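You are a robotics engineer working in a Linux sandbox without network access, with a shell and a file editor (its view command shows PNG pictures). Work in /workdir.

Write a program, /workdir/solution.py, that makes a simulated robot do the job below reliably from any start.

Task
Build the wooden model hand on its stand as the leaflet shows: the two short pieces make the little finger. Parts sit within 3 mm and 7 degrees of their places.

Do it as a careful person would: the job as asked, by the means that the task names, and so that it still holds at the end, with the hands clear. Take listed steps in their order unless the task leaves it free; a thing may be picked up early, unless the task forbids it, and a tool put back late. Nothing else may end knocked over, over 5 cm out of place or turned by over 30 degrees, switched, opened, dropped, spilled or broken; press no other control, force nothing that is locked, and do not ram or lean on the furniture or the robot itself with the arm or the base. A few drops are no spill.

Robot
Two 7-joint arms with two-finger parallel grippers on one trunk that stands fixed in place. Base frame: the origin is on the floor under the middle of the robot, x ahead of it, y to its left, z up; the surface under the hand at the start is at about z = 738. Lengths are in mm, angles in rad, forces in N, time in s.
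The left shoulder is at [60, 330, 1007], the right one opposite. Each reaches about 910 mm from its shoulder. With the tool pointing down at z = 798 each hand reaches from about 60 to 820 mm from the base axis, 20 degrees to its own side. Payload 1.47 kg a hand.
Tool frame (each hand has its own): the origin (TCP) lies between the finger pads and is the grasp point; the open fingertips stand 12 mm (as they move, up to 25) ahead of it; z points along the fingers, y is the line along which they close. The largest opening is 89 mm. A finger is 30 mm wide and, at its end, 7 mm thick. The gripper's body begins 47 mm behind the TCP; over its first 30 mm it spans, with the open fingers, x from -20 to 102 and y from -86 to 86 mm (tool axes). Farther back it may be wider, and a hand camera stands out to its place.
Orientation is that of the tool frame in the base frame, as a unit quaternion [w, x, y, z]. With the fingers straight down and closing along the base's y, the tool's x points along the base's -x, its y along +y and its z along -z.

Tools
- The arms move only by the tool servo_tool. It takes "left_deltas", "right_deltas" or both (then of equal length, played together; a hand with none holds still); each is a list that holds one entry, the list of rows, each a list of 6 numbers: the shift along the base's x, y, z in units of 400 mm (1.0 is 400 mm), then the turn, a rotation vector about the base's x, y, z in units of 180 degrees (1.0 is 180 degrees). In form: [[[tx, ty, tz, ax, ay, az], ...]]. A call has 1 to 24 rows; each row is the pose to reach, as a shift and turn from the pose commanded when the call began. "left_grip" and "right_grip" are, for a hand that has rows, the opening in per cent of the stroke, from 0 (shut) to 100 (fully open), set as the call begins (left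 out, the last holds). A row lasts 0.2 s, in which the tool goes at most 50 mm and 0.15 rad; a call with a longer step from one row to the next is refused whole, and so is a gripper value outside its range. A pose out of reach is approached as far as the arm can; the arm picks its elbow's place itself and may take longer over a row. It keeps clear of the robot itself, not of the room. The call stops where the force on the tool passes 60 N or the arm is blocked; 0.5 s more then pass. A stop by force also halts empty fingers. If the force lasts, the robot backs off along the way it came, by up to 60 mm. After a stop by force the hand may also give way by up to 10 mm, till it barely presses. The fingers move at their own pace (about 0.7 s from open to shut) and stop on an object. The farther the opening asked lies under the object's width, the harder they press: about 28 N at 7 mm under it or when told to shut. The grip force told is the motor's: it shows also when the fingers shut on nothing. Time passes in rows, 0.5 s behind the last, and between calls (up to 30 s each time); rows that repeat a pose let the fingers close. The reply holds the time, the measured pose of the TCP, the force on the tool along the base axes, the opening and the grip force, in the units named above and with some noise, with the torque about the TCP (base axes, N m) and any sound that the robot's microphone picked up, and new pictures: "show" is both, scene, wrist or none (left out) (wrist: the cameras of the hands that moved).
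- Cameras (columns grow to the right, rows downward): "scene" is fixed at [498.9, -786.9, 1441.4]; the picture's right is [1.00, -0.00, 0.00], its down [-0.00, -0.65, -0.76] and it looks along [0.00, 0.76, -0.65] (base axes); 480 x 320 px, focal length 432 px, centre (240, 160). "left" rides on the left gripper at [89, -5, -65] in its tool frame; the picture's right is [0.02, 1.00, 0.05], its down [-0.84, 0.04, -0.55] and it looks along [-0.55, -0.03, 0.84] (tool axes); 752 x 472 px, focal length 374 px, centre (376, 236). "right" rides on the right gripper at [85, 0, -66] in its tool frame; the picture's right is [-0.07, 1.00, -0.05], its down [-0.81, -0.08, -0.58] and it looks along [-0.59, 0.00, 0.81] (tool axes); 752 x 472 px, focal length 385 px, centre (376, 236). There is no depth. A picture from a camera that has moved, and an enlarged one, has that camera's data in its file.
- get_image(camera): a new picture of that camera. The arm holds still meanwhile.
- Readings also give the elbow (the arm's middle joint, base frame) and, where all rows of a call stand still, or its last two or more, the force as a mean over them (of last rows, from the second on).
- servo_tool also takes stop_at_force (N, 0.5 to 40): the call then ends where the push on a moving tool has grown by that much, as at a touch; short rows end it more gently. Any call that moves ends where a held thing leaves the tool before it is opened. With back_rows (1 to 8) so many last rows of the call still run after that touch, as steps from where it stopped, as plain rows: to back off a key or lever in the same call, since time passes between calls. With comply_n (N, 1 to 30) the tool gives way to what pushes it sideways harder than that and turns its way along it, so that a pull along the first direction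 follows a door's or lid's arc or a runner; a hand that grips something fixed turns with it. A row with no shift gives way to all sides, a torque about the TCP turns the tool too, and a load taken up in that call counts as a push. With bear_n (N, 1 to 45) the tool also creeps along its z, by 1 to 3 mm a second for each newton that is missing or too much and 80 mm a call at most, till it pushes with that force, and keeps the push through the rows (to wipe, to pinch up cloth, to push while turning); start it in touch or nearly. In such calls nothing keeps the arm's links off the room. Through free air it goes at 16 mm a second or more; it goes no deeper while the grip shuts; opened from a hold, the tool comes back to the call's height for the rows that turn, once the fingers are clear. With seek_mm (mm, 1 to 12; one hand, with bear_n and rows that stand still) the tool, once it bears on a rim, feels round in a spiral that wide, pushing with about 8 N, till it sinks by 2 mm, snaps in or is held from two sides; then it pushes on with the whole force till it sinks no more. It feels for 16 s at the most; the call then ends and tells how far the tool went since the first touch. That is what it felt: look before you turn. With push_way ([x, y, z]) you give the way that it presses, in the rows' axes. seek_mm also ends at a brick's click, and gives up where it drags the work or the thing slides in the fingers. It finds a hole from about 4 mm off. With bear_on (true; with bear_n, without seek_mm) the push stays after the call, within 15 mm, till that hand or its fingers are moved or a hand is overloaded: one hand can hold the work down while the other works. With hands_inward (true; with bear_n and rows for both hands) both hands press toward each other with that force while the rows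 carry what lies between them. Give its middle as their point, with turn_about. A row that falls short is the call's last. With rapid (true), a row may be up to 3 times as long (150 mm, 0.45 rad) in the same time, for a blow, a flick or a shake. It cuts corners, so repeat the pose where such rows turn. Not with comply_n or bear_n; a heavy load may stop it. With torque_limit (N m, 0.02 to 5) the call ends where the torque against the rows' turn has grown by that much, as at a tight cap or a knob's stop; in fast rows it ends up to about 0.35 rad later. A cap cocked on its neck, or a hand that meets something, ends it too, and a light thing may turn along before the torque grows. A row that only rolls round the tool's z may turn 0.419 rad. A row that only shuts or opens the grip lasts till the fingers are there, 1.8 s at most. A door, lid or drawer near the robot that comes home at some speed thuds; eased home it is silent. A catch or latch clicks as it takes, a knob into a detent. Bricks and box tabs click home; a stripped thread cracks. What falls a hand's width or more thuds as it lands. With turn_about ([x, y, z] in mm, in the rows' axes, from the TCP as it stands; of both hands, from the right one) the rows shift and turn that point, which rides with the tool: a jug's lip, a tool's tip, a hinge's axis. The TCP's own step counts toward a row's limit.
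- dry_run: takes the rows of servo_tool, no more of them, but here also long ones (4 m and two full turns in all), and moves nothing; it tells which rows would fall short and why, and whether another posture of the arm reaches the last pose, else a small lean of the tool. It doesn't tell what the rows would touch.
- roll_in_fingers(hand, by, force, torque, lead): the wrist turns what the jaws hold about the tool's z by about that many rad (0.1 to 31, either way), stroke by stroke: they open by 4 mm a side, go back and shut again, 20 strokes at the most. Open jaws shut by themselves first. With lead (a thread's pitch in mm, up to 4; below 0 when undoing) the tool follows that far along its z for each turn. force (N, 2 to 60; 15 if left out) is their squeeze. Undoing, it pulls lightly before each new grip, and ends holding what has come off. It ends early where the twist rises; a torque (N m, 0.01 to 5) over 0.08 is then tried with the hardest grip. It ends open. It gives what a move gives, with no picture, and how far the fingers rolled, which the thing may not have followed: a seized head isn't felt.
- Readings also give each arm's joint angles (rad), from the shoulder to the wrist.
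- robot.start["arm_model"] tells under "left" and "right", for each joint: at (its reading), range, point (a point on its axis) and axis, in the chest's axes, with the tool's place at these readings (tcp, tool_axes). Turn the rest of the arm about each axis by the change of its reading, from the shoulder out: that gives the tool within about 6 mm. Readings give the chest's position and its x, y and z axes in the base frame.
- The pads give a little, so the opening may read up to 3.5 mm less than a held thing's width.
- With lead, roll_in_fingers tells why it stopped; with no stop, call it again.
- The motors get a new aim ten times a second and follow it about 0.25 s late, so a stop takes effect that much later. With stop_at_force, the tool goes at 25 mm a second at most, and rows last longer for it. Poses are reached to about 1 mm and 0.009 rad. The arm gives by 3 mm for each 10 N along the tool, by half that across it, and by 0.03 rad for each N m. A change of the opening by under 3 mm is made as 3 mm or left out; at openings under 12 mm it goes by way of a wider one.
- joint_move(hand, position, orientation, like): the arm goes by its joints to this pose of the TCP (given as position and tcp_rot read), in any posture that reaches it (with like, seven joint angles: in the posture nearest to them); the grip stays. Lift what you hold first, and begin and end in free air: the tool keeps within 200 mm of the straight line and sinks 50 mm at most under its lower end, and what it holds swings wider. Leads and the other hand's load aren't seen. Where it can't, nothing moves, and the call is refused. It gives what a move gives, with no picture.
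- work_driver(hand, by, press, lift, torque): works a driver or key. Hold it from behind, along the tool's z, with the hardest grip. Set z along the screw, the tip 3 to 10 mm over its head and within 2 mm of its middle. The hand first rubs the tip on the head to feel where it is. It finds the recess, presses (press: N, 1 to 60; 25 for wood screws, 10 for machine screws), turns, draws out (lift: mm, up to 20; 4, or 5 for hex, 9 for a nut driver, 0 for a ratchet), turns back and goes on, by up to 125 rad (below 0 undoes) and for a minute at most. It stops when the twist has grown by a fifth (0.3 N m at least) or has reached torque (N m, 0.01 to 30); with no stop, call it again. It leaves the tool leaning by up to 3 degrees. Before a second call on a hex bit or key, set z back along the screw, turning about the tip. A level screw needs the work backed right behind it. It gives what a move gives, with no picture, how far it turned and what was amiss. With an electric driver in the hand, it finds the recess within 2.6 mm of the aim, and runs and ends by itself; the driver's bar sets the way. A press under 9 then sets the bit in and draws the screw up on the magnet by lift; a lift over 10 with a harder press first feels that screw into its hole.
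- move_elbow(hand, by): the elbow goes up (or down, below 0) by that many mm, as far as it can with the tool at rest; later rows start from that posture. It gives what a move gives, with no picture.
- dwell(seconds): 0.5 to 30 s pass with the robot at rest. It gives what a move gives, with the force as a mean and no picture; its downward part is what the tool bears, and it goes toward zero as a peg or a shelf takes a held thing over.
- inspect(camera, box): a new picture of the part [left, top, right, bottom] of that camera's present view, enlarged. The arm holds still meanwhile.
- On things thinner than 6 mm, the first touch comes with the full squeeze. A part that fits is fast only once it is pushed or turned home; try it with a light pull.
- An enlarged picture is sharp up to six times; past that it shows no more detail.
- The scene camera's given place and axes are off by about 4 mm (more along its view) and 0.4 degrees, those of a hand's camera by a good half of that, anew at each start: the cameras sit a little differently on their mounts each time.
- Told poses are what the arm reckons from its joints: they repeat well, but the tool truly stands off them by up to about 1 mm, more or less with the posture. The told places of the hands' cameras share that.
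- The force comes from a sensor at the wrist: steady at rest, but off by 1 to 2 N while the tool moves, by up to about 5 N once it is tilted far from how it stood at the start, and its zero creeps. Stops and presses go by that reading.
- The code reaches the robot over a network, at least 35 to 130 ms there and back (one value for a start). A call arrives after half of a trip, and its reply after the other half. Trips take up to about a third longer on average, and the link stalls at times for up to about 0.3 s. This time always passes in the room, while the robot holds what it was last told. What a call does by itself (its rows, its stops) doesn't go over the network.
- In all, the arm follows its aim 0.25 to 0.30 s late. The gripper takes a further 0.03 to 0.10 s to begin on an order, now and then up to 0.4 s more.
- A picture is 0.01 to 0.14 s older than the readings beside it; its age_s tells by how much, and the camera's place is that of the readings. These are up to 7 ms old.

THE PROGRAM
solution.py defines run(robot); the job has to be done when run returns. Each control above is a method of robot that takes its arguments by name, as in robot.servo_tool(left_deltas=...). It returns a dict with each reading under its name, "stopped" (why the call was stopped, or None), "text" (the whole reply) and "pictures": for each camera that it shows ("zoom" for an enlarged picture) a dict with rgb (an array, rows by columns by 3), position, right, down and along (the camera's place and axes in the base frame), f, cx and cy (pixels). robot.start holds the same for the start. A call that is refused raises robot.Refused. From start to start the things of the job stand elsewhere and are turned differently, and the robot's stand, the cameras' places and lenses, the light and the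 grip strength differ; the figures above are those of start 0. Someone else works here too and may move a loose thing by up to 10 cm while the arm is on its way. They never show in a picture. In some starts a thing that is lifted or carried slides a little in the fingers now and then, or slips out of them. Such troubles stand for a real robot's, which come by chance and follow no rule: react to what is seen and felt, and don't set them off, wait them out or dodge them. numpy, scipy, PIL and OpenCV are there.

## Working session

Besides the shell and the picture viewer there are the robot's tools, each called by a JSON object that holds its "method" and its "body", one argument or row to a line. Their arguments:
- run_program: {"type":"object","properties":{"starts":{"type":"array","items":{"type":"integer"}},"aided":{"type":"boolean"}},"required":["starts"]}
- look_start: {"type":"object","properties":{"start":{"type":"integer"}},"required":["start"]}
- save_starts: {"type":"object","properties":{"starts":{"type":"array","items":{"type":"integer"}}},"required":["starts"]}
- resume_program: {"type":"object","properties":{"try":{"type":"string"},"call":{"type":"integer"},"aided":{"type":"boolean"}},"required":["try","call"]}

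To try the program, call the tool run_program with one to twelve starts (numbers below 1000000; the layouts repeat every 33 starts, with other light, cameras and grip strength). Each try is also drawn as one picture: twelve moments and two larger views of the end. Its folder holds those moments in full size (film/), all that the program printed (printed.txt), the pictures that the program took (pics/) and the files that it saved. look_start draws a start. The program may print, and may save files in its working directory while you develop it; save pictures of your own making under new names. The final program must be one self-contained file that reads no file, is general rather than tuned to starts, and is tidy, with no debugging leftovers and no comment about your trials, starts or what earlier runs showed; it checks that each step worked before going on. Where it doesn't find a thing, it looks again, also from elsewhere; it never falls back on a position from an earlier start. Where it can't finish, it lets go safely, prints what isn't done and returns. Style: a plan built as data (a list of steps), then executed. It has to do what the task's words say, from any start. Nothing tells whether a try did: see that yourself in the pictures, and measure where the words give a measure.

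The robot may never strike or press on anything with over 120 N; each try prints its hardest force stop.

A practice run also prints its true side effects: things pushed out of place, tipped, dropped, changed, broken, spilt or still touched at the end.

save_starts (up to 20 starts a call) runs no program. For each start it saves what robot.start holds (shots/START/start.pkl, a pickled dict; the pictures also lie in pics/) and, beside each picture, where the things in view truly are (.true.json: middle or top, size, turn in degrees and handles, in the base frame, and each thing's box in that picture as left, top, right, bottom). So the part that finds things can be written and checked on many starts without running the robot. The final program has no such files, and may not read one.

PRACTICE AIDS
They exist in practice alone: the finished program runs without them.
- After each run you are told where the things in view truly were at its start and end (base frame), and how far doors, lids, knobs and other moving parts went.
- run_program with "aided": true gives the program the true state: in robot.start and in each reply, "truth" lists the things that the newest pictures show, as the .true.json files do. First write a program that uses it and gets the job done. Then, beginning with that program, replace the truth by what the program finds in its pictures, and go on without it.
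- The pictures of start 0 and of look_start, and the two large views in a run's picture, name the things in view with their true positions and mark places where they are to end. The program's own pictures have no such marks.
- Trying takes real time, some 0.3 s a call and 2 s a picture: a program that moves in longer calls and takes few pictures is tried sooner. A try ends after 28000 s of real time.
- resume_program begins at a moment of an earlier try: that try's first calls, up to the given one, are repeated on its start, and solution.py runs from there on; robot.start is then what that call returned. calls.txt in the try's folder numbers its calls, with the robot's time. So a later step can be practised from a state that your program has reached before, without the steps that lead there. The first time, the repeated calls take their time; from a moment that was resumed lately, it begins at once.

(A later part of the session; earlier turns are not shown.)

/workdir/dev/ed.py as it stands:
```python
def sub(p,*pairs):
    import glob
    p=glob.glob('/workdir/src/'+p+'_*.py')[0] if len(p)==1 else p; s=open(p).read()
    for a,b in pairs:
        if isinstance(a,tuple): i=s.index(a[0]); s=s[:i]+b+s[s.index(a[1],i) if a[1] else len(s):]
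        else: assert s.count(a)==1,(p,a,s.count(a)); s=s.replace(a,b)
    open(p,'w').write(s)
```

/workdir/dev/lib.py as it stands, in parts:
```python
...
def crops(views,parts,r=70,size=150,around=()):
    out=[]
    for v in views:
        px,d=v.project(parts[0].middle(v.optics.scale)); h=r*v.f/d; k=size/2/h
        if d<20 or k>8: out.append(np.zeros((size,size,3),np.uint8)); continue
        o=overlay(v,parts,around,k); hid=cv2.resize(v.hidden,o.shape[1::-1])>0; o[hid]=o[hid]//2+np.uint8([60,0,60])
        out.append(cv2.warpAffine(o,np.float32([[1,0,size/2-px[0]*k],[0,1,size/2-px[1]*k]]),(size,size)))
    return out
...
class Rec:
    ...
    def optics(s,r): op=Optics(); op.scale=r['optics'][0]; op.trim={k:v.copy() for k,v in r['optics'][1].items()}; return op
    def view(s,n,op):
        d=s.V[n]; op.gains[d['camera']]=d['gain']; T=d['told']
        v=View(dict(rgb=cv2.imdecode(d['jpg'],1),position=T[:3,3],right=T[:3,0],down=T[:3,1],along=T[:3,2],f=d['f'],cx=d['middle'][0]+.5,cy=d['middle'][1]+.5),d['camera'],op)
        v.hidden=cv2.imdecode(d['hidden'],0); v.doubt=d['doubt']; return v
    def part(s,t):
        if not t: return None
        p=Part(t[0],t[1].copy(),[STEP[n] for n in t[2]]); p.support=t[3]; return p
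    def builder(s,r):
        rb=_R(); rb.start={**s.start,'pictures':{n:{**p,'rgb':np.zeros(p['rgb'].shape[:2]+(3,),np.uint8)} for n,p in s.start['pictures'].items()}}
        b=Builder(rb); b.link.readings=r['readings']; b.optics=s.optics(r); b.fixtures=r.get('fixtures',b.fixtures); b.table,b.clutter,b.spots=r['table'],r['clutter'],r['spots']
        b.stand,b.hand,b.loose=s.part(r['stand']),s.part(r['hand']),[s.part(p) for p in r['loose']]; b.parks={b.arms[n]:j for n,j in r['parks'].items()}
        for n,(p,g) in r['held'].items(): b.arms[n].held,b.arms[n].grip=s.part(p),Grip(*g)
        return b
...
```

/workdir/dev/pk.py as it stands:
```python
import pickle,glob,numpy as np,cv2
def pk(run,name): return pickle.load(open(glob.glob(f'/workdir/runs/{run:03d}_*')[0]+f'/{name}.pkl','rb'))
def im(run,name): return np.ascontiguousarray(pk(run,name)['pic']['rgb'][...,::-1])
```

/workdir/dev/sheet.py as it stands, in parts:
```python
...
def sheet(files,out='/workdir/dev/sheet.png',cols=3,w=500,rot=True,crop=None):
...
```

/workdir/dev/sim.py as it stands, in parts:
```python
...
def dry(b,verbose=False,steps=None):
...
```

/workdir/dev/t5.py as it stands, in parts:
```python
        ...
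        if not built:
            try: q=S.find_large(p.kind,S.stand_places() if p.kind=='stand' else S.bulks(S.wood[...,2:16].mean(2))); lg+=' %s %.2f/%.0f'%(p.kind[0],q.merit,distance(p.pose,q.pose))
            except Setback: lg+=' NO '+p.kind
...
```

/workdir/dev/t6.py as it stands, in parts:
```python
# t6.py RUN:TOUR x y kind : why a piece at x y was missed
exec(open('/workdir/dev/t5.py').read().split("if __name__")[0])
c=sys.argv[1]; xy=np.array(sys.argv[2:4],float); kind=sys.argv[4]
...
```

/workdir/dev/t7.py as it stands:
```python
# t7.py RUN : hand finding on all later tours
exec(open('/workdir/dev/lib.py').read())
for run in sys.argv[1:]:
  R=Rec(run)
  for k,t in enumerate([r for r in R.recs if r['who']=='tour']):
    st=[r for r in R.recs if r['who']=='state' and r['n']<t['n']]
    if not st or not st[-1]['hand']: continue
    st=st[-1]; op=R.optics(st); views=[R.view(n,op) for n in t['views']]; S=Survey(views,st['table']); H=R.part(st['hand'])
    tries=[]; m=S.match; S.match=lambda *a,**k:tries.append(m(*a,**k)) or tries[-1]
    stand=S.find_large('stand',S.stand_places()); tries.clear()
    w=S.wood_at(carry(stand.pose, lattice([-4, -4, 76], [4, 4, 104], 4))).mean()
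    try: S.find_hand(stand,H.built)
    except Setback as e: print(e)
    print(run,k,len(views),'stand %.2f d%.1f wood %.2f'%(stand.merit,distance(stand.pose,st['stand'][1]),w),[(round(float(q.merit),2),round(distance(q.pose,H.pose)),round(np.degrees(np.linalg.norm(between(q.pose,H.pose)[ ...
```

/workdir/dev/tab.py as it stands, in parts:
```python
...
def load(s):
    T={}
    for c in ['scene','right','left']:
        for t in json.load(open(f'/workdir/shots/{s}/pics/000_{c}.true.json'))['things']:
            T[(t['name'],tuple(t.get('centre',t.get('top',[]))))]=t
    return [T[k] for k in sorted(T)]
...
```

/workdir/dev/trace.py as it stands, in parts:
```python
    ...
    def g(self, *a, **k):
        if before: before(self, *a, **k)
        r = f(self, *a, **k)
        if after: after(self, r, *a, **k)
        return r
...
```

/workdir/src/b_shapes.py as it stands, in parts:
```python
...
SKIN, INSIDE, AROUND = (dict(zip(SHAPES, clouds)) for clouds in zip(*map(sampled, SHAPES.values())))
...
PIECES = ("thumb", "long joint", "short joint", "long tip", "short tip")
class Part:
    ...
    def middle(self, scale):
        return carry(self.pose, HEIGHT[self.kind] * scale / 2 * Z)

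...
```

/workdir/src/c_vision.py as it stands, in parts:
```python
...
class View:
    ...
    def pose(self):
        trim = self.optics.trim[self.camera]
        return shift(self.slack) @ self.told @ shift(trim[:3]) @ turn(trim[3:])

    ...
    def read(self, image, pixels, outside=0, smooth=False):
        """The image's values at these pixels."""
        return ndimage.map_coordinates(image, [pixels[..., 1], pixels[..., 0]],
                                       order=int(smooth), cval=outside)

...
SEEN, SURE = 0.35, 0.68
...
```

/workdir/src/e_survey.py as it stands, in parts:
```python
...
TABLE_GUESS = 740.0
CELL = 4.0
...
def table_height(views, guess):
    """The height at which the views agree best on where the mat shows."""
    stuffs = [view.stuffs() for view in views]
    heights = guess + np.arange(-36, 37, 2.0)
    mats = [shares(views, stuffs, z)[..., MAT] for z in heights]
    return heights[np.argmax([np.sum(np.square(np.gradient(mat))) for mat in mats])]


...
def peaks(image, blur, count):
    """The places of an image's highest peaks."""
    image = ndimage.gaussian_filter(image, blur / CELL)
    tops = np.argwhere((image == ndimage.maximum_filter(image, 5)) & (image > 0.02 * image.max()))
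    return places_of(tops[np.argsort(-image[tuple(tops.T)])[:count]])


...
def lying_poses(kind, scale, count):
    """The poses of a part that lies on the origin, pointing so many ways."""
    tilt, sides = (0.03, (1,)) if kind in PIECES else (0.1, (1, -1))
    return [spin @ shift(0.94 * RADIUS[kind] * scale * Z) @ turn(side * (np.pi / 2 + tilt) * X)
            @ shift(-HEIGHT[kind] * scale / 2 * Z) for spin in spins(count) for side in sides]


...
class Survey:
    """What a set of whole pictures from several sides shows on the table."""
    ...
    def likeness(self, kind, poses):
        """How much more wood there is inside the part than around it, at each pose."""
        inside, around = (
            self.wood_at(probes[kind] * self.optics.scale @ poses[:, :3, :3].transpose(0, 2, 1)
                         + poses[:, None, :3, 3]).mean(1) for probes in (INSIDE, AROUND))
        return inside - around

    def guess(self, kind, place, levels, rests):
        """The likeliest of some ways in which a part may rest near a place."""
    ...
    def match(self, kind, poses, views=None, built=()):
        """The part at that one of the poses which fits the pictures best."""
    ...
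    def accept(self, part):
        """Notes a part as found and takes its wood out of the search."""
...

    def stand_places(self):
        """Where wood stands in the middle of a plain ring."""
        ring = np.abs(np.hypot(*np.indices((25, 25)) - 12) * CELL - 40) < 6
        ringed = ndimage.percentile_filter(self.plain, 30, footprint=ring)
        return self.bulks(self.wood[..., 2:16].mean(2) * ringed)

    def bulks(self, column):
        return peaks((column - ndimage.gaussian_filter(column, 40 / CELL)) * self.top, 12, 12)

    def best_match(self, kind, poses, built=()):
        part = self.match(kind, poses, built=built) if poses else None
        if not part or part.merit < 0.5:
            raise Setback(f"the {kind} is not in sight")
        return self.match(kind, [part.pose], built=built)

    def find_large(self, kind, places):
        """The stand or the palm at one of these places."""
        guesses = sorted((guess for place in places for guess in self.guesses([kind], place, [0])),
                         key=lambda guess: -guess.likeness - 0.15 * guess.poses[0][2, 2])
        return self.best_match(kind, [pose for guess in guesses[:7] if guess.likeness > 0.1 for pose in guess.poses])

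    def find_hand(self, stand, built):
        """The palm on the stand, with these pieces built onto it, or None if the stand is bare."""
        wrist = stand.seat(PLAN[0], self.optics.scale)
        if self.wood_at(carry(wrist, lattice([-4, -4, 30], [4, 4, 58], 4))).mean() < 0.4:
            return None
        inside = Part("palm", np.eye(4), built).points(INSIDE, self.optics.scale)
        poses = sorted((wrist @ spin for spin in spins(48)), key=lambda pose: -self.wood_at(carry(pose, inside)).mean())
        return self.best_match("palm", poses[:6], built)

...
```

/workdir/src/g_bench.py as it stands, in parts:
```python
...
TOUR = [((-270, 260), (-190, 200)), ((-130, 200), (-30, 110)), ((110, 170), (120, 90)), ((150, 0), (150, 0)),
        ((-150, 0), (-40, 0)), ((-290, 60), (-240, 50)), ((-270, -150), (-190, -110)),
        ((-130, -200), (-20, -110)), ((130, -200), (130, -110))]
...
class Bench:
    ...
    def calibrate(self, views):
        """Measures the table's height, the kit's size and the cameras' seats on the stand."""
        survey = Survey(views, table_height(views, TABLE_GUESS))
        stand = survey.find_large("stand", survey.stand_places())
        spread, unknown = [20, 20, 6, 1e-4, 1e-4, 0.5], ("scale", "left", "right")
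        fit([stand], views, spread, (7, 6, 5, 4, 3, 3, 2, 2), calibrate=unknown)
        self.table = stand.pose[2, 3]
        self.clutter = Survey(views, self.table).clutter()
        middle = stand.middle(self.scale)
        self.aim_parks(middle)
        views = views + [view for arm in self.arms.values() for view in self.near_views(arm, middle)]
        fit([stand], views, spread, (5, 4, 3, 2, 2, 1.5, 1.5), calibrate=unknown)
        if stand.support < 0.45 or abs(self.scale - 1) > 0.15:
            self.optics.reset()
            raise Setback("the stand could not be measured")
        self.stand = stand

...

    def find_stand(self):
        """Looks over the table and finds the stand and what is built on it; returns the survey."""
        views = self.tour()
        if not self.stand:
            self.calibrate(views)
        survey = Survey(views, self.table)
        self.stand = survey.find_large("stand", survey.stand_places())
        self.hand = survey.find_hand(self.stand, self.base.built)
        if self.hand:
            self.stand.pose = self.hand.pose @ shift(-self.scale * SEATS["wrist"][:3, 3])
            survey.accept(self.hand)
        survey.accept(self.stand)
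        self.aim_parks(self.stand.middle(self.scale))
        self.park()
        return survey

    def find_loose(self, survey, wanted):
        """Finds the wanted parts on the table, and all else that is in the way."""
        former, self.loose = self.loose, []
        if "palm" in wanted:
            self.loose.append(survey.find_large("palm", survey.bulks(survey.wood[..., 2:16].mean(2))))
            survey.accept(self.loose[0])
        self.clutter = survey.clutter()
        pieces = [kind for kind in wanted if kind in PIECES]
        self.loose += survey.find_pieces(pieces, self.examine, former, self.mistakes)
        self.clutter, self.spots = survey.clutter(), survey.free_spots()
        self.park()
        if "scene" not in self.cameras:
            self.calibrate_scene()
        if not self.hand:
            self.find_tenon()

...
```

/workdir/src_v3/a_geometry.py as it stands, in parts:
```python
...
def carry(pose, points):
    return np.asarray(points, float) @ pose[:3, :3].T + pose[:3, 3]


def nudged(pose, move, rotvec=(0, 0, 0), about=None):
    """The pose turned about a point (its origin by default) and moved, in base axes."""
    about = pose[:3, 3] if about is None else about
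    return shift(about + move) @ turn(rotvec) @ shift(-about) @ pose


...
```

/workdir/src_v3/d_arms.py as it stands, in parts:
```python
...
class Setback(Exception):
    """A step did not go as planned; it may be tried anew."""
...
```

{"method": "run_program", "body": {
  "starts": [220,221,223,224,225,226]
}}

```text
start 220: the program ran to its end; ended at 399 s after 213 calls; force stops 0; side effects: none; picture: runs/021_start220/film.png
truly, at the start (base frame, mm): wrist stand middle [650.0, 63.0, 776.0], turned -8.0 degrees; wooden palm middle [783.0, -6.0, 794.0], turned 106.0 degrees; long finger joint middle [468.0, -23.0, 768.0], turned -123.0 degrees; long fingertip middle [531.0, -38.0, 769.0], turned 70.0 degrees; long finger joint middle [509.0, 62.0, 768.0], turned 51.0 degrees; long fingertip middle [600.0, -99.0, 769.0], turned -128.0 degrees; long finger joint middle [407.0, -3.0, 768.0], turned -65.0 degrees; long fingertip middle [680.0, -64.0, 769.0], turned 135.0 degrees; short finger joint middle [653.0, -115.0, 762.0], turned -81.0 degrees; short fingertip middle [387.0, 91.0, 762.0], turned -44.0 degrees; thick thumb middle [539.0, -108.0, 773.0], turned 59.0 degrees; peg board middle [497.0, 205.0, 753.0], turned -50.0 degrees; leaflet middle [842.0, 215.0, 883.0], turned -52.0 degrees
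truly, at the end (base frame, mm): wrist stand middle [650.0, 63.0, 776.0], turned -8.0 degrees; wooden palm middle [728.0, -85.0, 759.0], turned 164.0 degrees; long finger joint middle [468.0, -23.0, 768.0], turned -123.0 degrees; long fingertip middle [531.0, -38.0, 769.0], turned 70.0 degrees; long finger joint middle [509.0, 62.0, 768.0], turned 51.0 degrees; long fingertip middle [600.0, -99.0, 769.0], turned -128.0 degrees; long finger joint middle [407.0, -3.0, 768.0], turned -65.0 degrees; long fingertip middle [481.0, -84.0, 769.0], turned 163.0 degrees; short finger joint middle [457.0, 40.0, 762.0], turned -52.0 degrees; short fingertip middle [387.0, 91.0, 762.0], turned -44.0 degrees; thick thumb middle [539.0, -108.0, 773.0], turned 59.0 degrees; door lever middle [569.0, 782.0, 1024.0], turned to -0.0 degrees (shut 0.0, open 40.0); peg board middle [497.0, 205.0, 753.0], turned -50.0 degrees
truly, parts that move: door lever turns from 0 (shut) to 40 (open) degrees: -0 at the start, -0 to -0 on the way, -0 at the end

start 221: the program ran to its end; ended at 713 s after 493 calls; force stops 0; side effects: none; picture: runs/021_start221/film.png
truly, at the start (base frame, mm): wrist stand middle [666.0, -207.0, 770.0], turned -170.0 degrees; wooden palm middle [817.0, -24.0, 787.0], turned 126.0 degrees; long finger joint middle [320.0, 114.0, 762.0], turned 88.0 degrees; long fingertip middle [514.0, 257.0, 763.0], turned 106.0 degrees; long finger joint middle [671.0, 81.0, 762.0], turned 101.0 degrees; long fingertip middle [414.0, 40.0, 775.0], turned 128.0 degrees; long finger joint middle [316.0, 58.0, 762.0], turned -11.0 degrees; long fingertip middle [451.0, 149.0, 775.0], turned -166.0 degrees; short finger joint middle [566.0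, -110.0, 756.0], turned -158.0 degrees; short fingertip middle [493.0, -68.0, 756.0], turned -88.0 degrees; thick thumb middle [465.0, -9.0, 767.0], turned -77.0 degrees; peg board middle [451.0, 143.0, 747.0], turned -43.0 degrees; leaflet middle [776.0, 236.0, 868.0], turned -51.0 degrees
truly, at the end (base frame, mm): wrist stand middle [666.0, -207.0, 770.0], turned -170.0 degrees; wooden palm middle [674.0, -205.0, 834.0], turned -170.0 degrees; long finger joint middle [677.0, -204.0, 895.0], turned 98.0 degrees; long fingertip middle [655.0, -208.0, 928.0], turned 70.0 degrees; long finger joint middle [655.0, -208.0, 891.0], turned 81.0 degrees; long fingertip middle [700.0, -201.0, 927.0], turned 123.0 degrees; long finger joint middle [699.0, -201.0, 890.0], turned -47.0 degrees; long fingertip middle [678.0, -204.0, 932.0], turned 159.0 degrees; short finger joint middle [633.0, -212.0, 878.0], turned 162.0 degrees; short fingertip middle [633.0, -213.0, 902.0], turned -108.0 degrees; thick thumb middle [734.0, -195.0, 845.0], turned 168.0 degrees
truly, parts that move: door lever turns from 0 (shut) to 40 (open) degrees: -0 at the start, -0 to -0 on the way, -0 at the end

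start 223: the program ran to its end; ended at 469 s after 240 calls; force stops 0; side effects: none; picture: runs/021_start223/film.png
truly, at the start (base frame, mm): wrist stand middle [700.0, 2.0, 763.0], turned -120.0 degrees; wooden palm middle [578.0, -174.0, 780.0], turned 121.0 degrees; long finger joint middle [540.0, 4.0, 756.0], turned 6.0 degrees; long fingertip middle [786.0, -91.0, 757.0], turned -149.0 degrees; long finger joint middle [562.0, 208.0, 756.0], turned 21.0 degrees; long fingertip middle [564.0, -87.0, 757.0], turned -35.0 degrees; long finger joint middle [403.0, -11.0, 756.0], turned 131.0 degrees; long fingertip middle [458.0, -52.0, 757.0], turned -69.0 degrees; short finger joint middle [609.0, 229.0, 750.0], turned -25.0 degrees; short fingertip middle [578.0, -14.0, 751.0], turned 85.0 degrees; thick thumb middle [674.0, -167.0, 760.0], turned 114.0 degrees; peg board middle [544.0, 91.0, 742.0], turned -56.0 degrees
truly, at the end (base frame, mm): wrist stand middle [700.0, 2.0, 763.0], turned -120.0 degrees; wooden palm middle [530.0, -218.0, 747.0], turned -162.0 degrees; long finger joint middle [540.0, 4.0, 756.0], turned 6.0 degrees; long fingertip middle [786.0, -91.0, 757.0], turned -149.0 degrees; long finger joint middle [562.0, 208.0, 756.0], turned 21.0 degrees; long fingertip middle [564.0, -87.0, 757.0], turned -35.0 degrees; long finger joint middle [403.0, -11.0, 756.0], turned 131.0 degrees; long fingertip middle [458.0, -52.0, 757.0], turned -69.0 degrees; short finger joint middle [609.0, 229.0, 750.0], turned -25.0 degrees; short fingertip middle [578.0, -14.0, 751.0], turned 85.0 degrees; thick thumb middle [674.0, -167.0, 760.0], turned 114.0 degrees; door lever middle [735.0, 688.0, 1013.0], turned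 to -0.0 degrees (shut 0.0, open 40.0)
truly, parts that move: door lever turns from 0 (shut) to 40 (open) degrees: -0 at the start, -0 to -0 on the way, -0 at the end; light switch rocker turns from -7 (shut) to 7 (open) degrees: 7 at the start, 7 to 7 on the way, 7 at the end

start 224: the program ran to its end; ended at 454 s after 232 calls; force stops 0; side effects: none; picture: runs/021_start224/film.png
truly, at the start (base frame, mm): wrist stand middle [700.0, -47.0, 783.0], turned 154.0 degrees; wooden palm middle [719.0, -201.0, 801.0], turned -74.0 degrees; long finger joint middle [593.0, 114.0, 788.0], turned -91.0 degrees; long fingertip middle [519.0, 163.0, 776.0], turned -13.0 degrees; long finger joint middle [710.0, 79.0, 775.0], turned 13.0 degrees; long fingertip middle [517.0, 112.0, 789.0], turned 83.0 degrees; long finger joint middle [523.0, -137.0, 775.0], turned -160.0 degrees; long fingertip middle [510.0, -84.0, 776.0], turned -97.0 degrees; short finger joint middle [767.0, 20.0, 768.0], turned -89.0 degrees; short fingertip middle [435.0, 18.0, 782.0], turned -19.0 degrees; thick thumb middle [657.0, -173.0, 779.0], turned 112.0 degrees; peg board middle [532.0, 58.0, 760.0], turned -59.0 degrees
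truly, at the end (base frame, mm): wrist stand middle [700.0, -47.0, 783.0], turned 154.0 degrees; wooden palm middle [851.0, -258.0, 765.0], turned -137.0 degrees; long finger joint middle [593.0, 114.0, 788.0], turned -91.0 degrees; long fingertip middle [519.0, 163.0, 776.0], turned -13.0 degrees; long finger joint middle [710.0, 79.0, 775.0], turned 13.0 degrees; long fingertip middle [517.0, 112.0, 789.0], turned 83.0 degrees; long finger joint middle [523.0, -137.0, 775.0], turned -160.0 degrees; long fingertip middle [510.0, -84.0, 776.0], turned -97.0 degrees; short finger joint middle [767.0, 20.0, 768.0], turned -89.0 degrees; short fingertip middle [435.0, 18.0, 782.0], turned -19.0 degrees; thick thumb middle [657.0, -173.0, 779.0], turned 112.0 degrees; door lever middle [684.0, 673.0, 1030.0], turned to -0.0 degrees (shut 0.0, open 40.0)
truly, parts that move: door lever turns from 0 (shut) to 40 (open) degrees: -0 at the start, -0 to -0 on the way, -0 at the end; light switch rocker turns from -7 (shut) to 7 (open) degrees: 7 at the start, 7 to 7 on the way, 7 at the end

start 225: the program ran to its end; ended at 413 s after 208 calls; force stops 0; side effects: none; picture: runs/021_start225/film.png
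truly, at the start (base frame, mm): wrist stand middle [575.0, 240.0, 780.0], turned -40.0 degrees; wooden palm middle [720.0, 61.0, 797.0], turned -125.0 degrees; long finger joint middle [405.0, 447.0, 773.0], turned 17.0 degrees; long fingertip middle [682.0, 152.0, 774.0], turned -162.0 degrees; long finger joint middle [470.0, 172.0, 773.0], turned -49.0 degrees; long fingertip middle [330.0, 231.0, 774.0], turned -103.0 degrees; long finger joint middle [387.0, 249.0, 785.0], turned 156.0 degrees; long fingertip middle [614.0, 68.0, 774.0], turned -58.0 degrees; short finger joint middle [539.0, 350.0, 767.0], turned 87.0 degrees; short fingertip middle [303.0, 279.0, 767.0], turned -167.0 degrees; thick thumb middle [485.0, 139.0, 777.0], turned -24.0 degrees; peg board middle [434.0, 327.0, 758.0], turned -32.0 degrees; light switch rocker middle [690.0, 701.0, 1201.0], turned to 7.0 degrees (shut -7.0, open 7.0); grooved post middle [851.0, 23.0, 831.0], turned -20.0 degrees
truly, at the end (base frame, mm): wrist stand middle [575.0, 240.0, 780.0], turned -40.0 degrees; wooden palm middle [811.0, 143.0, 763.0], turned -21.0 degrees; long finger joint middle [405.0, 447.0, 773.0], turned 17.0 degrees; long fingertip middle [682.0, 152.0, 774.0], turned -162.0 degrees; long finger joint middle [470.0, 172.0, 773.0], turned -49.0 degrees; long fingertip middle [330.0, 231.0, 774.0], turned -103.0 degrees; long finger joint middle [387.0, 249.0, 785.0], turned 156.0 degrees; long fingertip middle [614.0, 68.0, 774.0], turned -58.0 degrees; short finger joint middle [539.0, 350.0, 767.0], turned 87.0 degrees; short fingertip middle [303.0, 279.0, 767.0], turned -167.0 degrees; thick thumb middle [485.0, 139.0, 777.0], turned -24.0 degrees; peg board middle [434.0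, 327.0, 758.0], turned -32.0 degrees; light switch rocker middle [690.0, 701.0, 1201.0], turned to 7.0 degrees (shut -7.0, open 7.0); leaflet middle [743.0, 462.0, 883.0], turned -29.0 degrees
truly, parts that move: light switch rocker turns from -7 (shut) to 7 (open) degrees: 7 at the start, 7 to 7 on the way, 7 at the end; door lever turns from 0 (shut) to 40 (open) degrees: -0 at the start, -0 to -0 on the way, -0 at the end

start 226: the program ran to its end; ended at 1149 s after 711 calls; force stops 0; side effects: mh tip1 on the floor; picture: runs/021_start226/film.png
truly, at the start (base frame, mm): wrist stand middle [716.0, -100.0, 771.0], turned 77.0 degrees; wooden palm middle [717.0, -372.0, 787.0], turned 86.0 degrees; long finger joint middle [624.0, -279.0, 764.0], turned -159.0 degrees; long fingertip middle [572.0, -101.0, 765.0], turned 139.0 degrees; long finger joint middle [444.0, -84.0, 764.0], turned -21.0 degrees; long fingertip middle [598.0, 174.0, 765.0], turned -6.0 degrees; long finger joint middle [745.0, -214.0, 764.0], turned -126.0 degrees; long fingertip middle [628.0, 117.0, 765.0], turned 24.0 degrees; short finger joint middle [693.0, -308.0, 758.0], turned 174.0 degrees; short fingertip middle [501.0, -72.0, 770.0], turned -165.0 degrees; thick thumb middle [584.0, -187.0, 768.0], turned 51.0 degrees; peg board middle [539.0, 15.0, 750.0], turned -52.0 degrees
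truly, at the end (base frame, mm): wrist stand middle [716.0, -100.0, 771.0], turned 77.0 degrees; wooden palm middle [714.0, -107.0, 831.0], turned 77.0 degrees; long finger joint middle [709.0, -131.0, 883.0], turned -97.0 degrees; long fingertip middle [713.0, -110.0, 923.0], turned 179.0 degrees; long finger joint middle [713.0, -110.0, 888.0], turned 26.0 degrees; long finger joint middle [718.0, -89.0, 884.0], turned -124.0 degrees; long fingertip middle [709.0, -131.0, 918.0], turned 27.0 degrees; short finger joint middle [723.0, -69.0, 873.0], turned 159.0 degrees; short fingertip middle [501.0, -72.0, 770.0], turned -165.0 degrees; thick thumb middle [701.0, -163.0, 842.0], turned 134.0 degrees; door lever middle [650.0, 640.0, 1022.0], turned to -0.0 degrees (shut 0.0, open 40.0); door middle [453.0, 851.0, 1000.0], turned to 0.0 degrees (shut 0.0, open 100.0)
truly, parts that move: door lever turns from 0 (shut) to 40 (open) degrees: -0 at the start, -0 to -0 on the way, -0 at the end; door turns from 0 (shut) to 100 (open) degrees: 0 at the start, 0 to 0 on the way, 0 at the end
```

```bash
cd /workdir && python3 dev/sum.py 21; grep -h -E "FAULTS|DROP" runs/021_*/printed.txt | sed 's/np.str_//g' | cut -c1-150
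```

```text
== 021_start220 [213 t374 c145] END Not done: palm, thumb, index finger's joint, middle finger's | surveys 4 merit 1.37 id 0.12@184 pick 0.88@64 held 0.78@114 base 0.00@0 sits 0.00@0 rests 2 watch 0
     [68 t135 c43]   SOUND heard: thud, thud
     palm: the palm is no longer in the fingers
     [121 t233 c79]   STOP servo_tool 3 stopped in row 4 (right hand): force
     [146 t262 c82]   STOP servo_tool 3 stopped in row 4 (right hand): force
     palm: no grip on the palm is in reach
     palm: what was taken for the palm does not look like it from close by
== 021_start221 [492 t713 c159] END The hand is built. | surveys 4 merit 1.27 id 0.85@62 pick 0.82@65 held 0.73@231 base 0.75@119 sits 0.00@346 rests 0 watch 3
     [68 t139 c47]   REFUSED joint_move was refused: it found no way there; nothing moved right [805.3, -29.2, 1137.5] [0.805, 0.656, -
     [72 t149 c47]   STOP servo_tool 4 stopped in row 11 (right hand): force
     palm: test let go
     [151 t277 c86]   STOP servo_tool 4 stopped in row 16 (right hand): force
     thumb: test let go
     [314 t494 c127]   STOP servo_tool 4 stopped in row 17 (right hand): force
     little finger's joint: test let go
== 021_start223 [240 t451 c171] END Not done: palm, thumb, index finger's joint, middle finger's | surveys 6 merit 1.23 id 0.14@104 pick 0.88@64 held 0.00@0 base 0.00@0 sits 0.00@0 rests 0 watch 0
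     [68 t133 c39]   SOUND heard: thud
     palm: the palm is no longer in the fingers
     palm: what was taken for the palm does not look like it from close by
     palm: what was taken for the palm does not look like it from close by
     palm: what was taken for the palm does not look like it from close by
     palm: what was taken for the palm does not look like it from close by
== 021_start224 [232 t434 c161] END Not done: palm, thumb, index finger's joint, middle finger's | surveys 6 merit 1.16 id 0.15@98 pick 0.89@60 held 0.00@0 base 0.00@0 sits 0.00@0 rests 0 watch 0
     [64 t118 c34]   SOUND heard: thud
     palm: the palm is no longer in the fingers
     palm: what was taken for the palm does not look like it from close by
     palm: what was taken for the palm does not look like it from close by
     palm: what was taken for the palm does not look like it from close by
     palm: what was taken for the palm does not look like it from close by
== 021_start225 [208 t395 c173] END Not done: palm, thumb, index finger's joint, middle finger's | surveys 6 merit 1.29 id 0.10@96 pick 0.85@55 held 0.00@0 base 0.00@0 sits 0.00@0 rests 0 watch 0
     [59 t127 c44]   SOUND heard: thud
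     palm: the palm is no longer in the fingers
     palm: what was taken for the palm does not look like it from close by
     palm: what was taken for the palm does not look like it from close by
     palm: no grip on the palm is in reach
     palm: no grip on the palm is in reach
== 021_start226 [711 t1149 c292] END Not done: ring finger's tip, little finger's tip | surveys 8 merit 1.26 id 0.81@58 pick 0.83@61 held 0.73@178 base 0.79@265 sits 0.01@685 rests 0 watch 6
     [66 t130 c42]   STOP servo_tool 4 stopped in row 15 (right hand): force
     palm: test let go
     [121 t218 c68]   STOP servo_tool 9 stopped in row 8 (right hand): force
     [122 t223 c68]   STOP servo_tool None stopped in row 2 (right hand): it sank and bears again, or is held from two sides; the comma
     [122 t223 c68]   SEEK
     [320 t444 c97]   SOUND heard: thud
     middle finger's tip: the long tip is no longer in the fingers
     [400 t560 c115]   SOUND heard: thud, thud, thud
     ring finger's tip: the long tip is no longer in the fingers
     ... 14 ring finger's tip: no long tip is in sight
[66 t132 c43] FAULTS {'palm': ('early'), "index finger's joint": ('early'), "middle finger's tip": ('late')}
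[67 t134 c43] DROP early [777.9 -10.3 972.3]
[67 t136 c46] FAULTS {'palm': ('letgo'), "little finger's joint": ('letgo'), 'thumb': ('letgo')}
[66 t129 c39] FAULTS {'palm': ('early'), "index finger's tip": ('letgo'), "ring finger's tip": ('late')}
[67 t131 c39] DROP early [ 570.1 -161.1  904. ]
[62 t115 c34] FAULTS {'palm': ('early'), "ring finger's tip": ('late'), "ring finger's joint": ('early')}
[63 t117 c34] DROP early [ 723.7 -212.   922.4]
[57 t121 c44] FAULTS {'palm': ('early'), "ring finger's joint": ('letgo'), "middle finger's joint": ('letgo')}
[58 t125 c44] DROP early [712.9  51.1 921.9]
[63 t122 c42] FAULTS {'palm': ('letgo'), "ring finger's tip": ('early'), "middle finger's tip": ('late')}
[319 t442 c97] DROP late [ 719.  -105.  1050.1]
[399 t558 c115] DROP early [596.7 172.1 897.3]
```

```bash
cd /workdir && for s in 220 223 224 225; do grep -h -E "^     palm" runs/021_start$s/printed.txt | tr -s ' \n' ' '; echo; done; cat > dev/t8.py <<'EOF'
# t8.py RUN:TOUR... : finding the dropped palm
exec(open('/workdir/dev/lib.py').read())
ims=[]
for c in sys.argv[1:]:
    run,k=c.split(':'); R=Rec(run); t=[r for r in R.recs if r['who']=='tour'][int(k)]
    st=[r for r in R.recs if r['who']=='state'][0]; op=R.optics(st); views=[R.view(n,op) for n in t['views']]; S=Survey(views,st['table']); S.accept(R.part(st['stand']))
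    tries=[]; m=S.match; t0=time.time()
    def mm(kind,poses,*a,**k):
        ps=[m(kind,[p],*a,**k) for p in poses]; tries.extend(zip(poses,ps)); return max(ps,key=merit)
    S.match=mm
    try: q=S.find_large('palm',S.bulks(S.wood[..., 2:16].mean(2)))
    except Setback: q=max((p for _,p in tries),key=merit)
    print(c,'%.0fs'%(time.time()-t0),q.middle(op.scale).round(),'m%.2f s%.2f'%(q.merit,q.support),q.pose[2,:3],[(round(float(S.likeness('palm',g[None])[0]),2),round(float(p.merit),2)) for g,p in tries if p.merit>.6])
    cr=crops(views,[q],r=80,size=240); ims+=sorted(cr,key=lambda i:-i[...,1].mean())[:6]
sheet(ims,cols=6,w=240,rot=False)
EOF
python3 dev/t8.py 220:1 223:1 224:1 225:1
```

```text
 palm [780. 1. 795.] up 1.0 yaw 106 m1.27 s0.87 palm [727. -73. 760.] up -0.1 yaw 123 m0.65 s0.27 palm [720. -70. 762.] up -0.1 yaw 63 m0.55 s0.19 palm [726. -73. 760.] up -0.0 yaw 124 m0.68 s0.30 
 palm [ 575. -167. 780.] up 1.0 yaw 121 m1.27 s0.81 palm [ 526. -209. 748.] up -0.0 yaw 105 m0.57 s0.27 palm [ 525. -201. 749.] up 0.0 yaw 160 m0.59 s0.22 palm [ 525. -204. 747.] up -0.0 yaw 160 m0.60 s0.22 palm [ 525. -200. 748.] up 0.1 yaw 159 m0.59 s0.24 palm [ 532. -209. 746.] up -0.1 yaw 75 m0.64 s0.29 
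 palm [ 722. -209. 800.] up 1.0 yaw -74 m1.32 s0.88 palm [ 833. -255. 766.] up 0.0 yaw 120 m0.56 s0.22 palm [ 833. -254. 767.] up 0.0 yaw 119 m0.54 s0.22 palm [ 836. -255. 765.] up -0.0 yaw 132 m0.55 s0.21 palm [ 833. -256. 766.] up -0.0 yaw 131 m0.54 s0.23 palm [ 836. -255. 765.] up -0.1 yaw 135 m0.55 s0.23 
 palm [716. 55. 798.] up 1.0 yaw -125 m1.32 s0.89 palm [807. 140. 764.] up -0.0 yaw 87 m0.58 s0.24 palm [807. 140. 765.] up -0.0 yaw 86 m0.56 s0.25 palm [809. 143. 767.] up -0.1 yaw 117 m0.58 s0.27 palm [805. 141. 765.] up -0.1 yaw 36 m0.56 s0.26 palm [807. 140. 765.] up 0.0 yaw 87 m0.59 s0.25 
220:1 3s [727. -73. 760.] m0.65 s0.27 [ 0.09  0.99 -0.07] [(0.72, 0.63), (0.74, 0.65)]
223:1 3s [ 526. -209.  748.] m0.58 s0.27 [ 0.08 -1.   -0.01] []
224:1 3s [ 833. -255.  766.] m0.55 s0.22 [ 0.09 -1.    0.03] []
225:1 3s [807. 140. 764.] m0.59 s0.24 [ 0.02 -1.   -0.01] []
```

View /workdir/dev/sheet.png

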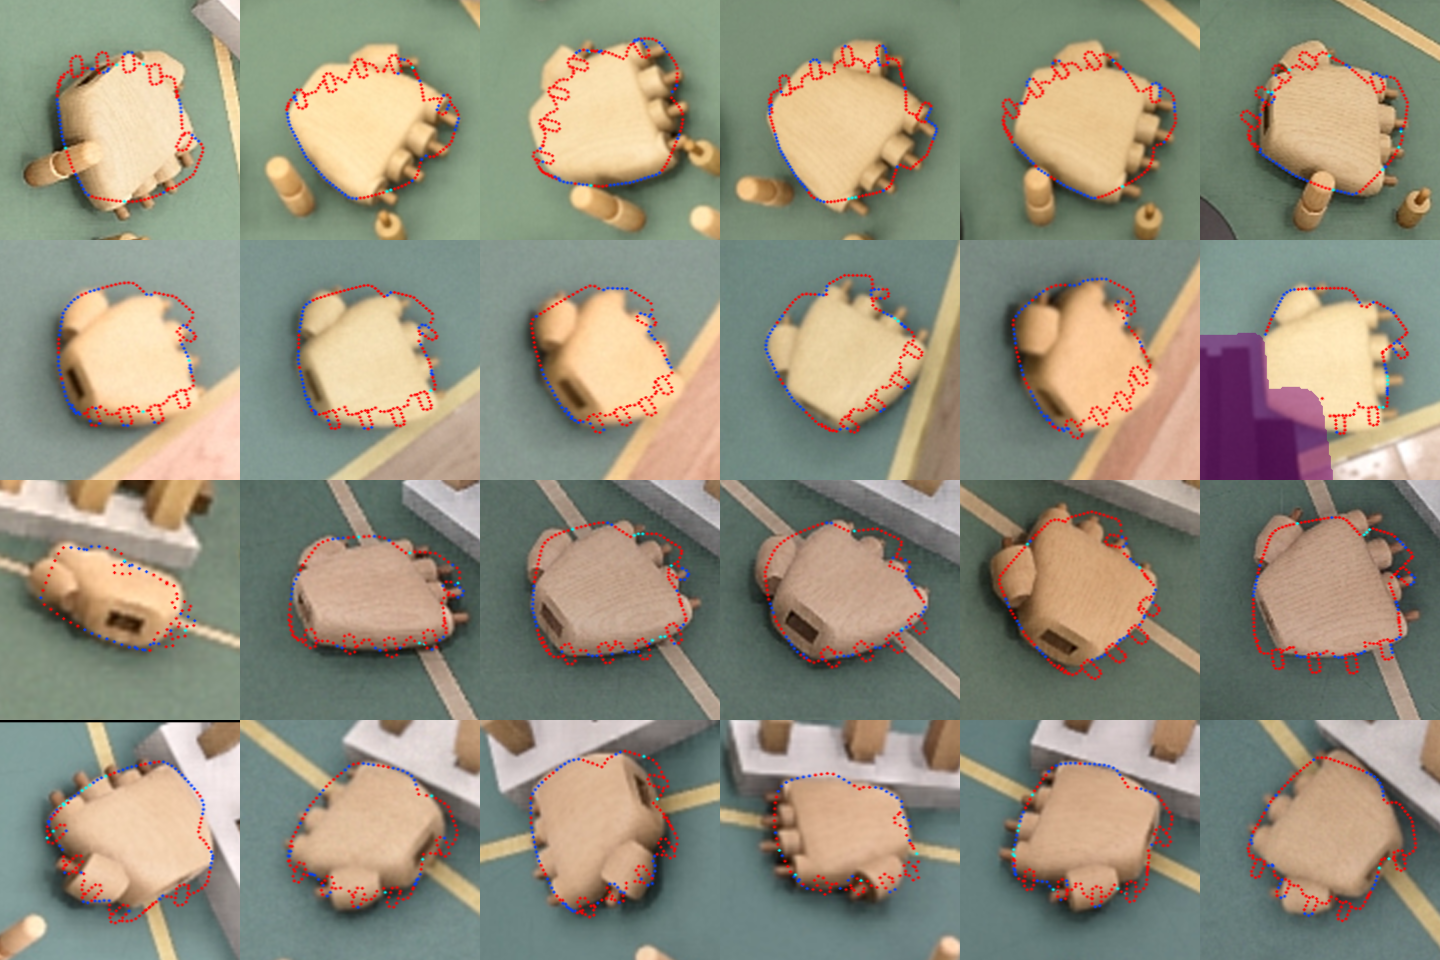

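```bash
cd /workdir && cat > /tmp/e4.py <<'EOF'
import sys; sys.path.insert(0,'/workdir/dev')
from ed import sub
sub('e',
(('    def best_match(self','    def find_hand'),'''    def confirmed(self, part):
        """The part fitted once more, provided that it fits well."""
        part = self.match(part.kind, [part.pose], built=part.built)
        if part.support < SEEN or part.merit < 0.55:
            raise Setback(f"the {part.kind} is not in sight")
        return part

    def likeliest(self, kind, column):
        """The best match for the stand or the palm among the bulks in a map of wood."""
        places = peaks((column - ndimage.gaussian_filter(column, 40 / CELL)) * self.top, 12, 12)
        guesses = sorted((guess for place in places for guess in self.guesses([kind], place, [0])),
                         key=lambda guess: -guess.likeness - 0.15 * guess.poses[0][2, 2])
        poses = [pose for guess in guesses[:7] if guess.likeness > 0.1 for pose in guess.poses]
        if not poses:
            raise Setback(f"the {kind} is not in sight")
        return self.match(kind, poses)

    def find_stand(self):
        """The stand: wood in the middle of a plain ring."""
        ring = np.abs(np.hypot(*np.indices((25, 25)) - 12) * CELL - 40) < 6
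        ringed = ndimage.percentile_filter(self.plain, 30, footprint=ring)
        return self.confirmed(self.likeliest("stand", self.wood[..., 2:16].mean(2) * ringed))

    def find_palm(self):
        """The loose palm. Lying, it is nearly round, so then it is tried in every direction."""
        palm = self.likeliest("palm", self.wood[..., 2:16].mean(2))
        centre = INSIDE["palm"].mean(0) * self.optics.scale
        if not palm.upright:
            palm = self.match("palm", [nudged(pose, carry(palm.pose, centre) - carry(pose, centre))
                                       for pose in lying_poses("palm", self.optics.scale, 24)])
        return self.confirmed(palm)

'''),
('return self.best_match("palm", poses[:6], built)','return self.confirmed(self.match("palm", poses[:6], built=built))'),
(('    def stand_places','    def confirmed'),''))
sub('g',('''        survey = Survey(views, table_height(views, TABLE_GUESS))
        stand = survey.find_large("stand", survey.stand_places())
''','''        stand = Survey(views, table_height(views, TABLE_GUESS)).likeliest_stand()
'''),
('survey.find_large("stand", survey.stand_places())','survey.confirmed(survey.likeliest_stand())'),
('survey.find_large("palm", survey.bulks(survey.wood[..., 2:16].mean(2)))','survey.find_palm()'))
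sub('e',('def find_stand(self)','def likeliest_stand(self)'),
('"""The stand: wood in the middle of a plain ring."""','"""The best match where wood stands in the middle of a plain ring."""'),
('self.confirmed(self.likeliest("stand", self.wood[..., 2:16].mean(2) * ringed))','self.likeliest("stand", self.wood[..., 2:16].mean(2) * ringed)'))
sub('/workdir/dev/t8.py',("S.find_large('palm',S.bulks(S.wood[..., 2:16].mean(2)))","S.find_palm()"),('p.merit>.6','p.merit>.7'))
sub('/workdir/dev/t7.py',("S.find_large('stand',S.stand_places())","S.likeliest_stand()"))
sub('/workdir/dev/t5.py',("S.find_large(p.kind,S.stand_places() if p.kind=='stand' else S.bulks(S.wood[...,2:16].mean(2)))","S.likeliest_stand() if p.kind=='stand' else S.find_palm()"))
EOF
python3 /tmp/e4.py; cat >> dev/t8.py <<'EOF'
EOF
sed -i 's|^    cr=crops|    pickle.dump(q.pose,open(f"/tmp/palm{run}.pkl","wb"))\n    cr=crops|' dev/t8.py; python3 dev/t8.py 220:1 223:1 224:1 225:1
```

```text
220:1 11s [719. -83. 761.] m1.17 s0.78 [ 0.03 -0.99 -0.11] [(0.67, 1.17), (0.66, 0.75), (0.79, 1.17)]
223:1 10s [ 542. -212.  748.] m0.65 s0.33 [ 0.02  0.99 -0.11] []
224:1 10s [ 844. -263.  765.] m1.08 s0.72 [ 0.03 -0.99 -0.1 ] [(0.71, 0.7), (0.67, 1.08), (0.73, 1.08)]
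225:1 10s [819. 141. 765.] m1.11 s0.72 [ 0.02 -0.99 -0.1 ] [(0.71, 1.1), (0.77, 1.11)]
```

View /workdir/dev/sheet.png

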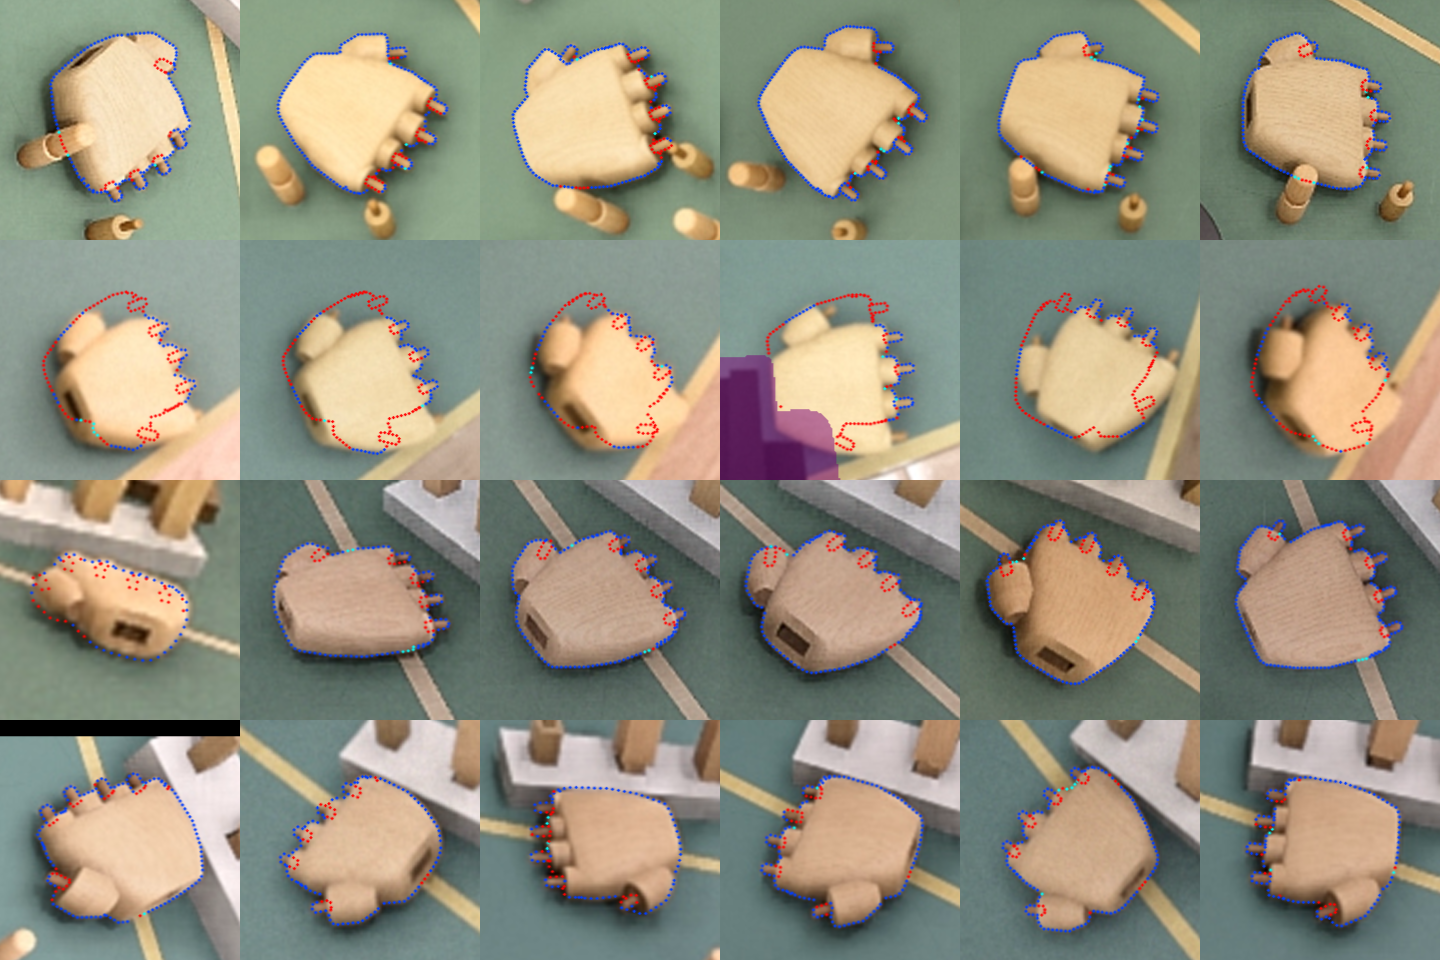

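```bash
cd /workdir && cat > /tmp/e5.py <<'EOF'
import sys; sys.path.insert(0,'/workdir/dev')
from ed import sub
sub('e',('upright_piece = len(rests) == 1','upright_piece = kind in PIECES and len(rests) == 1'),
(('        centre = INSIDE["palm"]','        return self.confirmed(palm)'),'''        if not palm.upright:
            centre = INSIDE["palm"].mean(0) * self.optics.scale
            guesses = (self.guess("palm", (carry(palm.pose, centre) - carry(rest, centre))[:2], [0], [rest])
                       for rest in lying_poses("palm", self.optics.scale, 24))
            palm = self.match("palm", [guess.poses[0] for guess in guesses])
'''))
EOF
python3 /tmp/e5.py; python3 dev/t8.py 220:2 220:1 223:2 223:3 223:1 & python3 dev/t8.py 224:2 224:1 225:2 225:3 225:1 > /tmp/o; wait; cat /tmp/o
cat > dev/t9.py <<'EOF'
exec(open('/workdir/dev/sim.py').read().split("if __name__")[0])
for run in sys.argv[1:]:
    R=Rec(run); b=R.builder([r for r in R.recs if r['who']=='state'][2])
    p=[p for p in b.loose if p.kind=='palm'][0]; p.pose=pickle.load(open(f'/tmp/palm{run}.pkl','rb'))
    u=b.undone; b.undone=lambda:[s for s in u() if s.kind=='palm']
    print(run,carry(p.pose,[-11,0,90]),p.pose[:3,2],dry(b,True),flush=True)
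EOF
python3 dev/t9.py 220 223 & python3 dev/t9.py 224 225 > /tmp/o; wait; cat /tmp/o
```

```text
220:2 10s [719. -83. 761.] m1.17 s0.80 [ 0.03 -0.99 -0.11] [(0.74, 1.17), (0.7, 0.77), (0.75, 1.17)]
220:1 11s [719. -83. 761.] m1.17 s0.78 [ 0.03 -0.99 -0.11] [(0.79, 1.17), (0.71, 0.82), (0.79, 1.17)]
223:2 10s [ 524. -219.  747.] m1.00 s0.66 [ 0.02 -1.   -0.09] [(0.65, 0.7), (0.67, 1.0), (0.63, 0.77), (0.69, 1.0)]
223:3 10s [ 524. -219.  747.] m1.00 s0.65 [ 0.01 -1.   -0.09] [(0.67, 0.71), (0.69, 1.0), (0.64, 0.89), (0.69, 1.0)]
223:1 10s [ 524. -219.  747.] m1.03 s0.69 [ 0.01 -0.99 -0.1 ] [(0.65, 0.72), (0.68, 1.03), (0.69, 1.03)]
224:2 10s [ 845. -263.  765.] m1.05 s0.70 [ 0.02 -0.99 -0.1 ] [(0.64, 0.72), (0.69, 0.74), (0.65, 0.71), (0.7, 1.06), (0.71, 1.05)]
224:1 10s [ 844. -263.  765.] m1.08 s0.72 [ 0.03 -0.99 -0.1 ] [(0.67, 0.75), (0.7, 0.7), (0.71, 1.08), (0.72, 1.08)]
225:2 9s [819. 141. 764.] m1.08 s0.72 [ 0.02 -1.   -0.1 ] [(0.67, 0.7), (0.65, 0.74), (0.66, 1.07), (0.7, 1.07), (0.7, 1.08)]
225:3 11s [819. 140. 765.] m1.11 s0.74 [ 0.02 -0.99 -0.1 ] [(0.66, 0.8), (0.72, 1.11), (0.75, 1.11)]
225:1 11s [819. 141. 765.] m1.11 s0.72 [ 0.02 -0.99 -0.1 ] [(0.7, 0.73), (0.71, 1.1), (0.77, 1.11), (0.77, 1.11)]
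palm right [ 715.4  -141.48  774.24] [ 0.    0.11 -0.99] grip [-11.63 -20.21 105.9 ] [ 0.  1. -0.] [7.6  1.77 1.23] [ 0.15  0.99 -0.  ] 2.4
220 [ 719.17 -123.84  755.91] [-0.27 -0.96 -0.11] ok   3s j3 r90p_/10.6
palm right [ 551.85 -267.26  761.79] [-0.04  0.09 -0.99] grip [-10.84 -20.19  99.73] [ 0.  1. -0.] [7.87 1.48 0.74] [ 0.86 -0.52 -0.  ] 1.3
223 [ 548.14 -256.17  742.67] [ 0.31 -0.95 -0.1 ] ok   2s j5 r90p_/10.1
palm: no grip on the palm is in reach
224 [ 878.77 -283.93  760.37] [ 0.68 -0.73 -0.1 ] FAIL 1s j0 
palm: no grip on the palm is in reach
225 [822.9  182.96 760.55] [ 0.35  0.93 -0.1 ] FAIL 3s j0 
```

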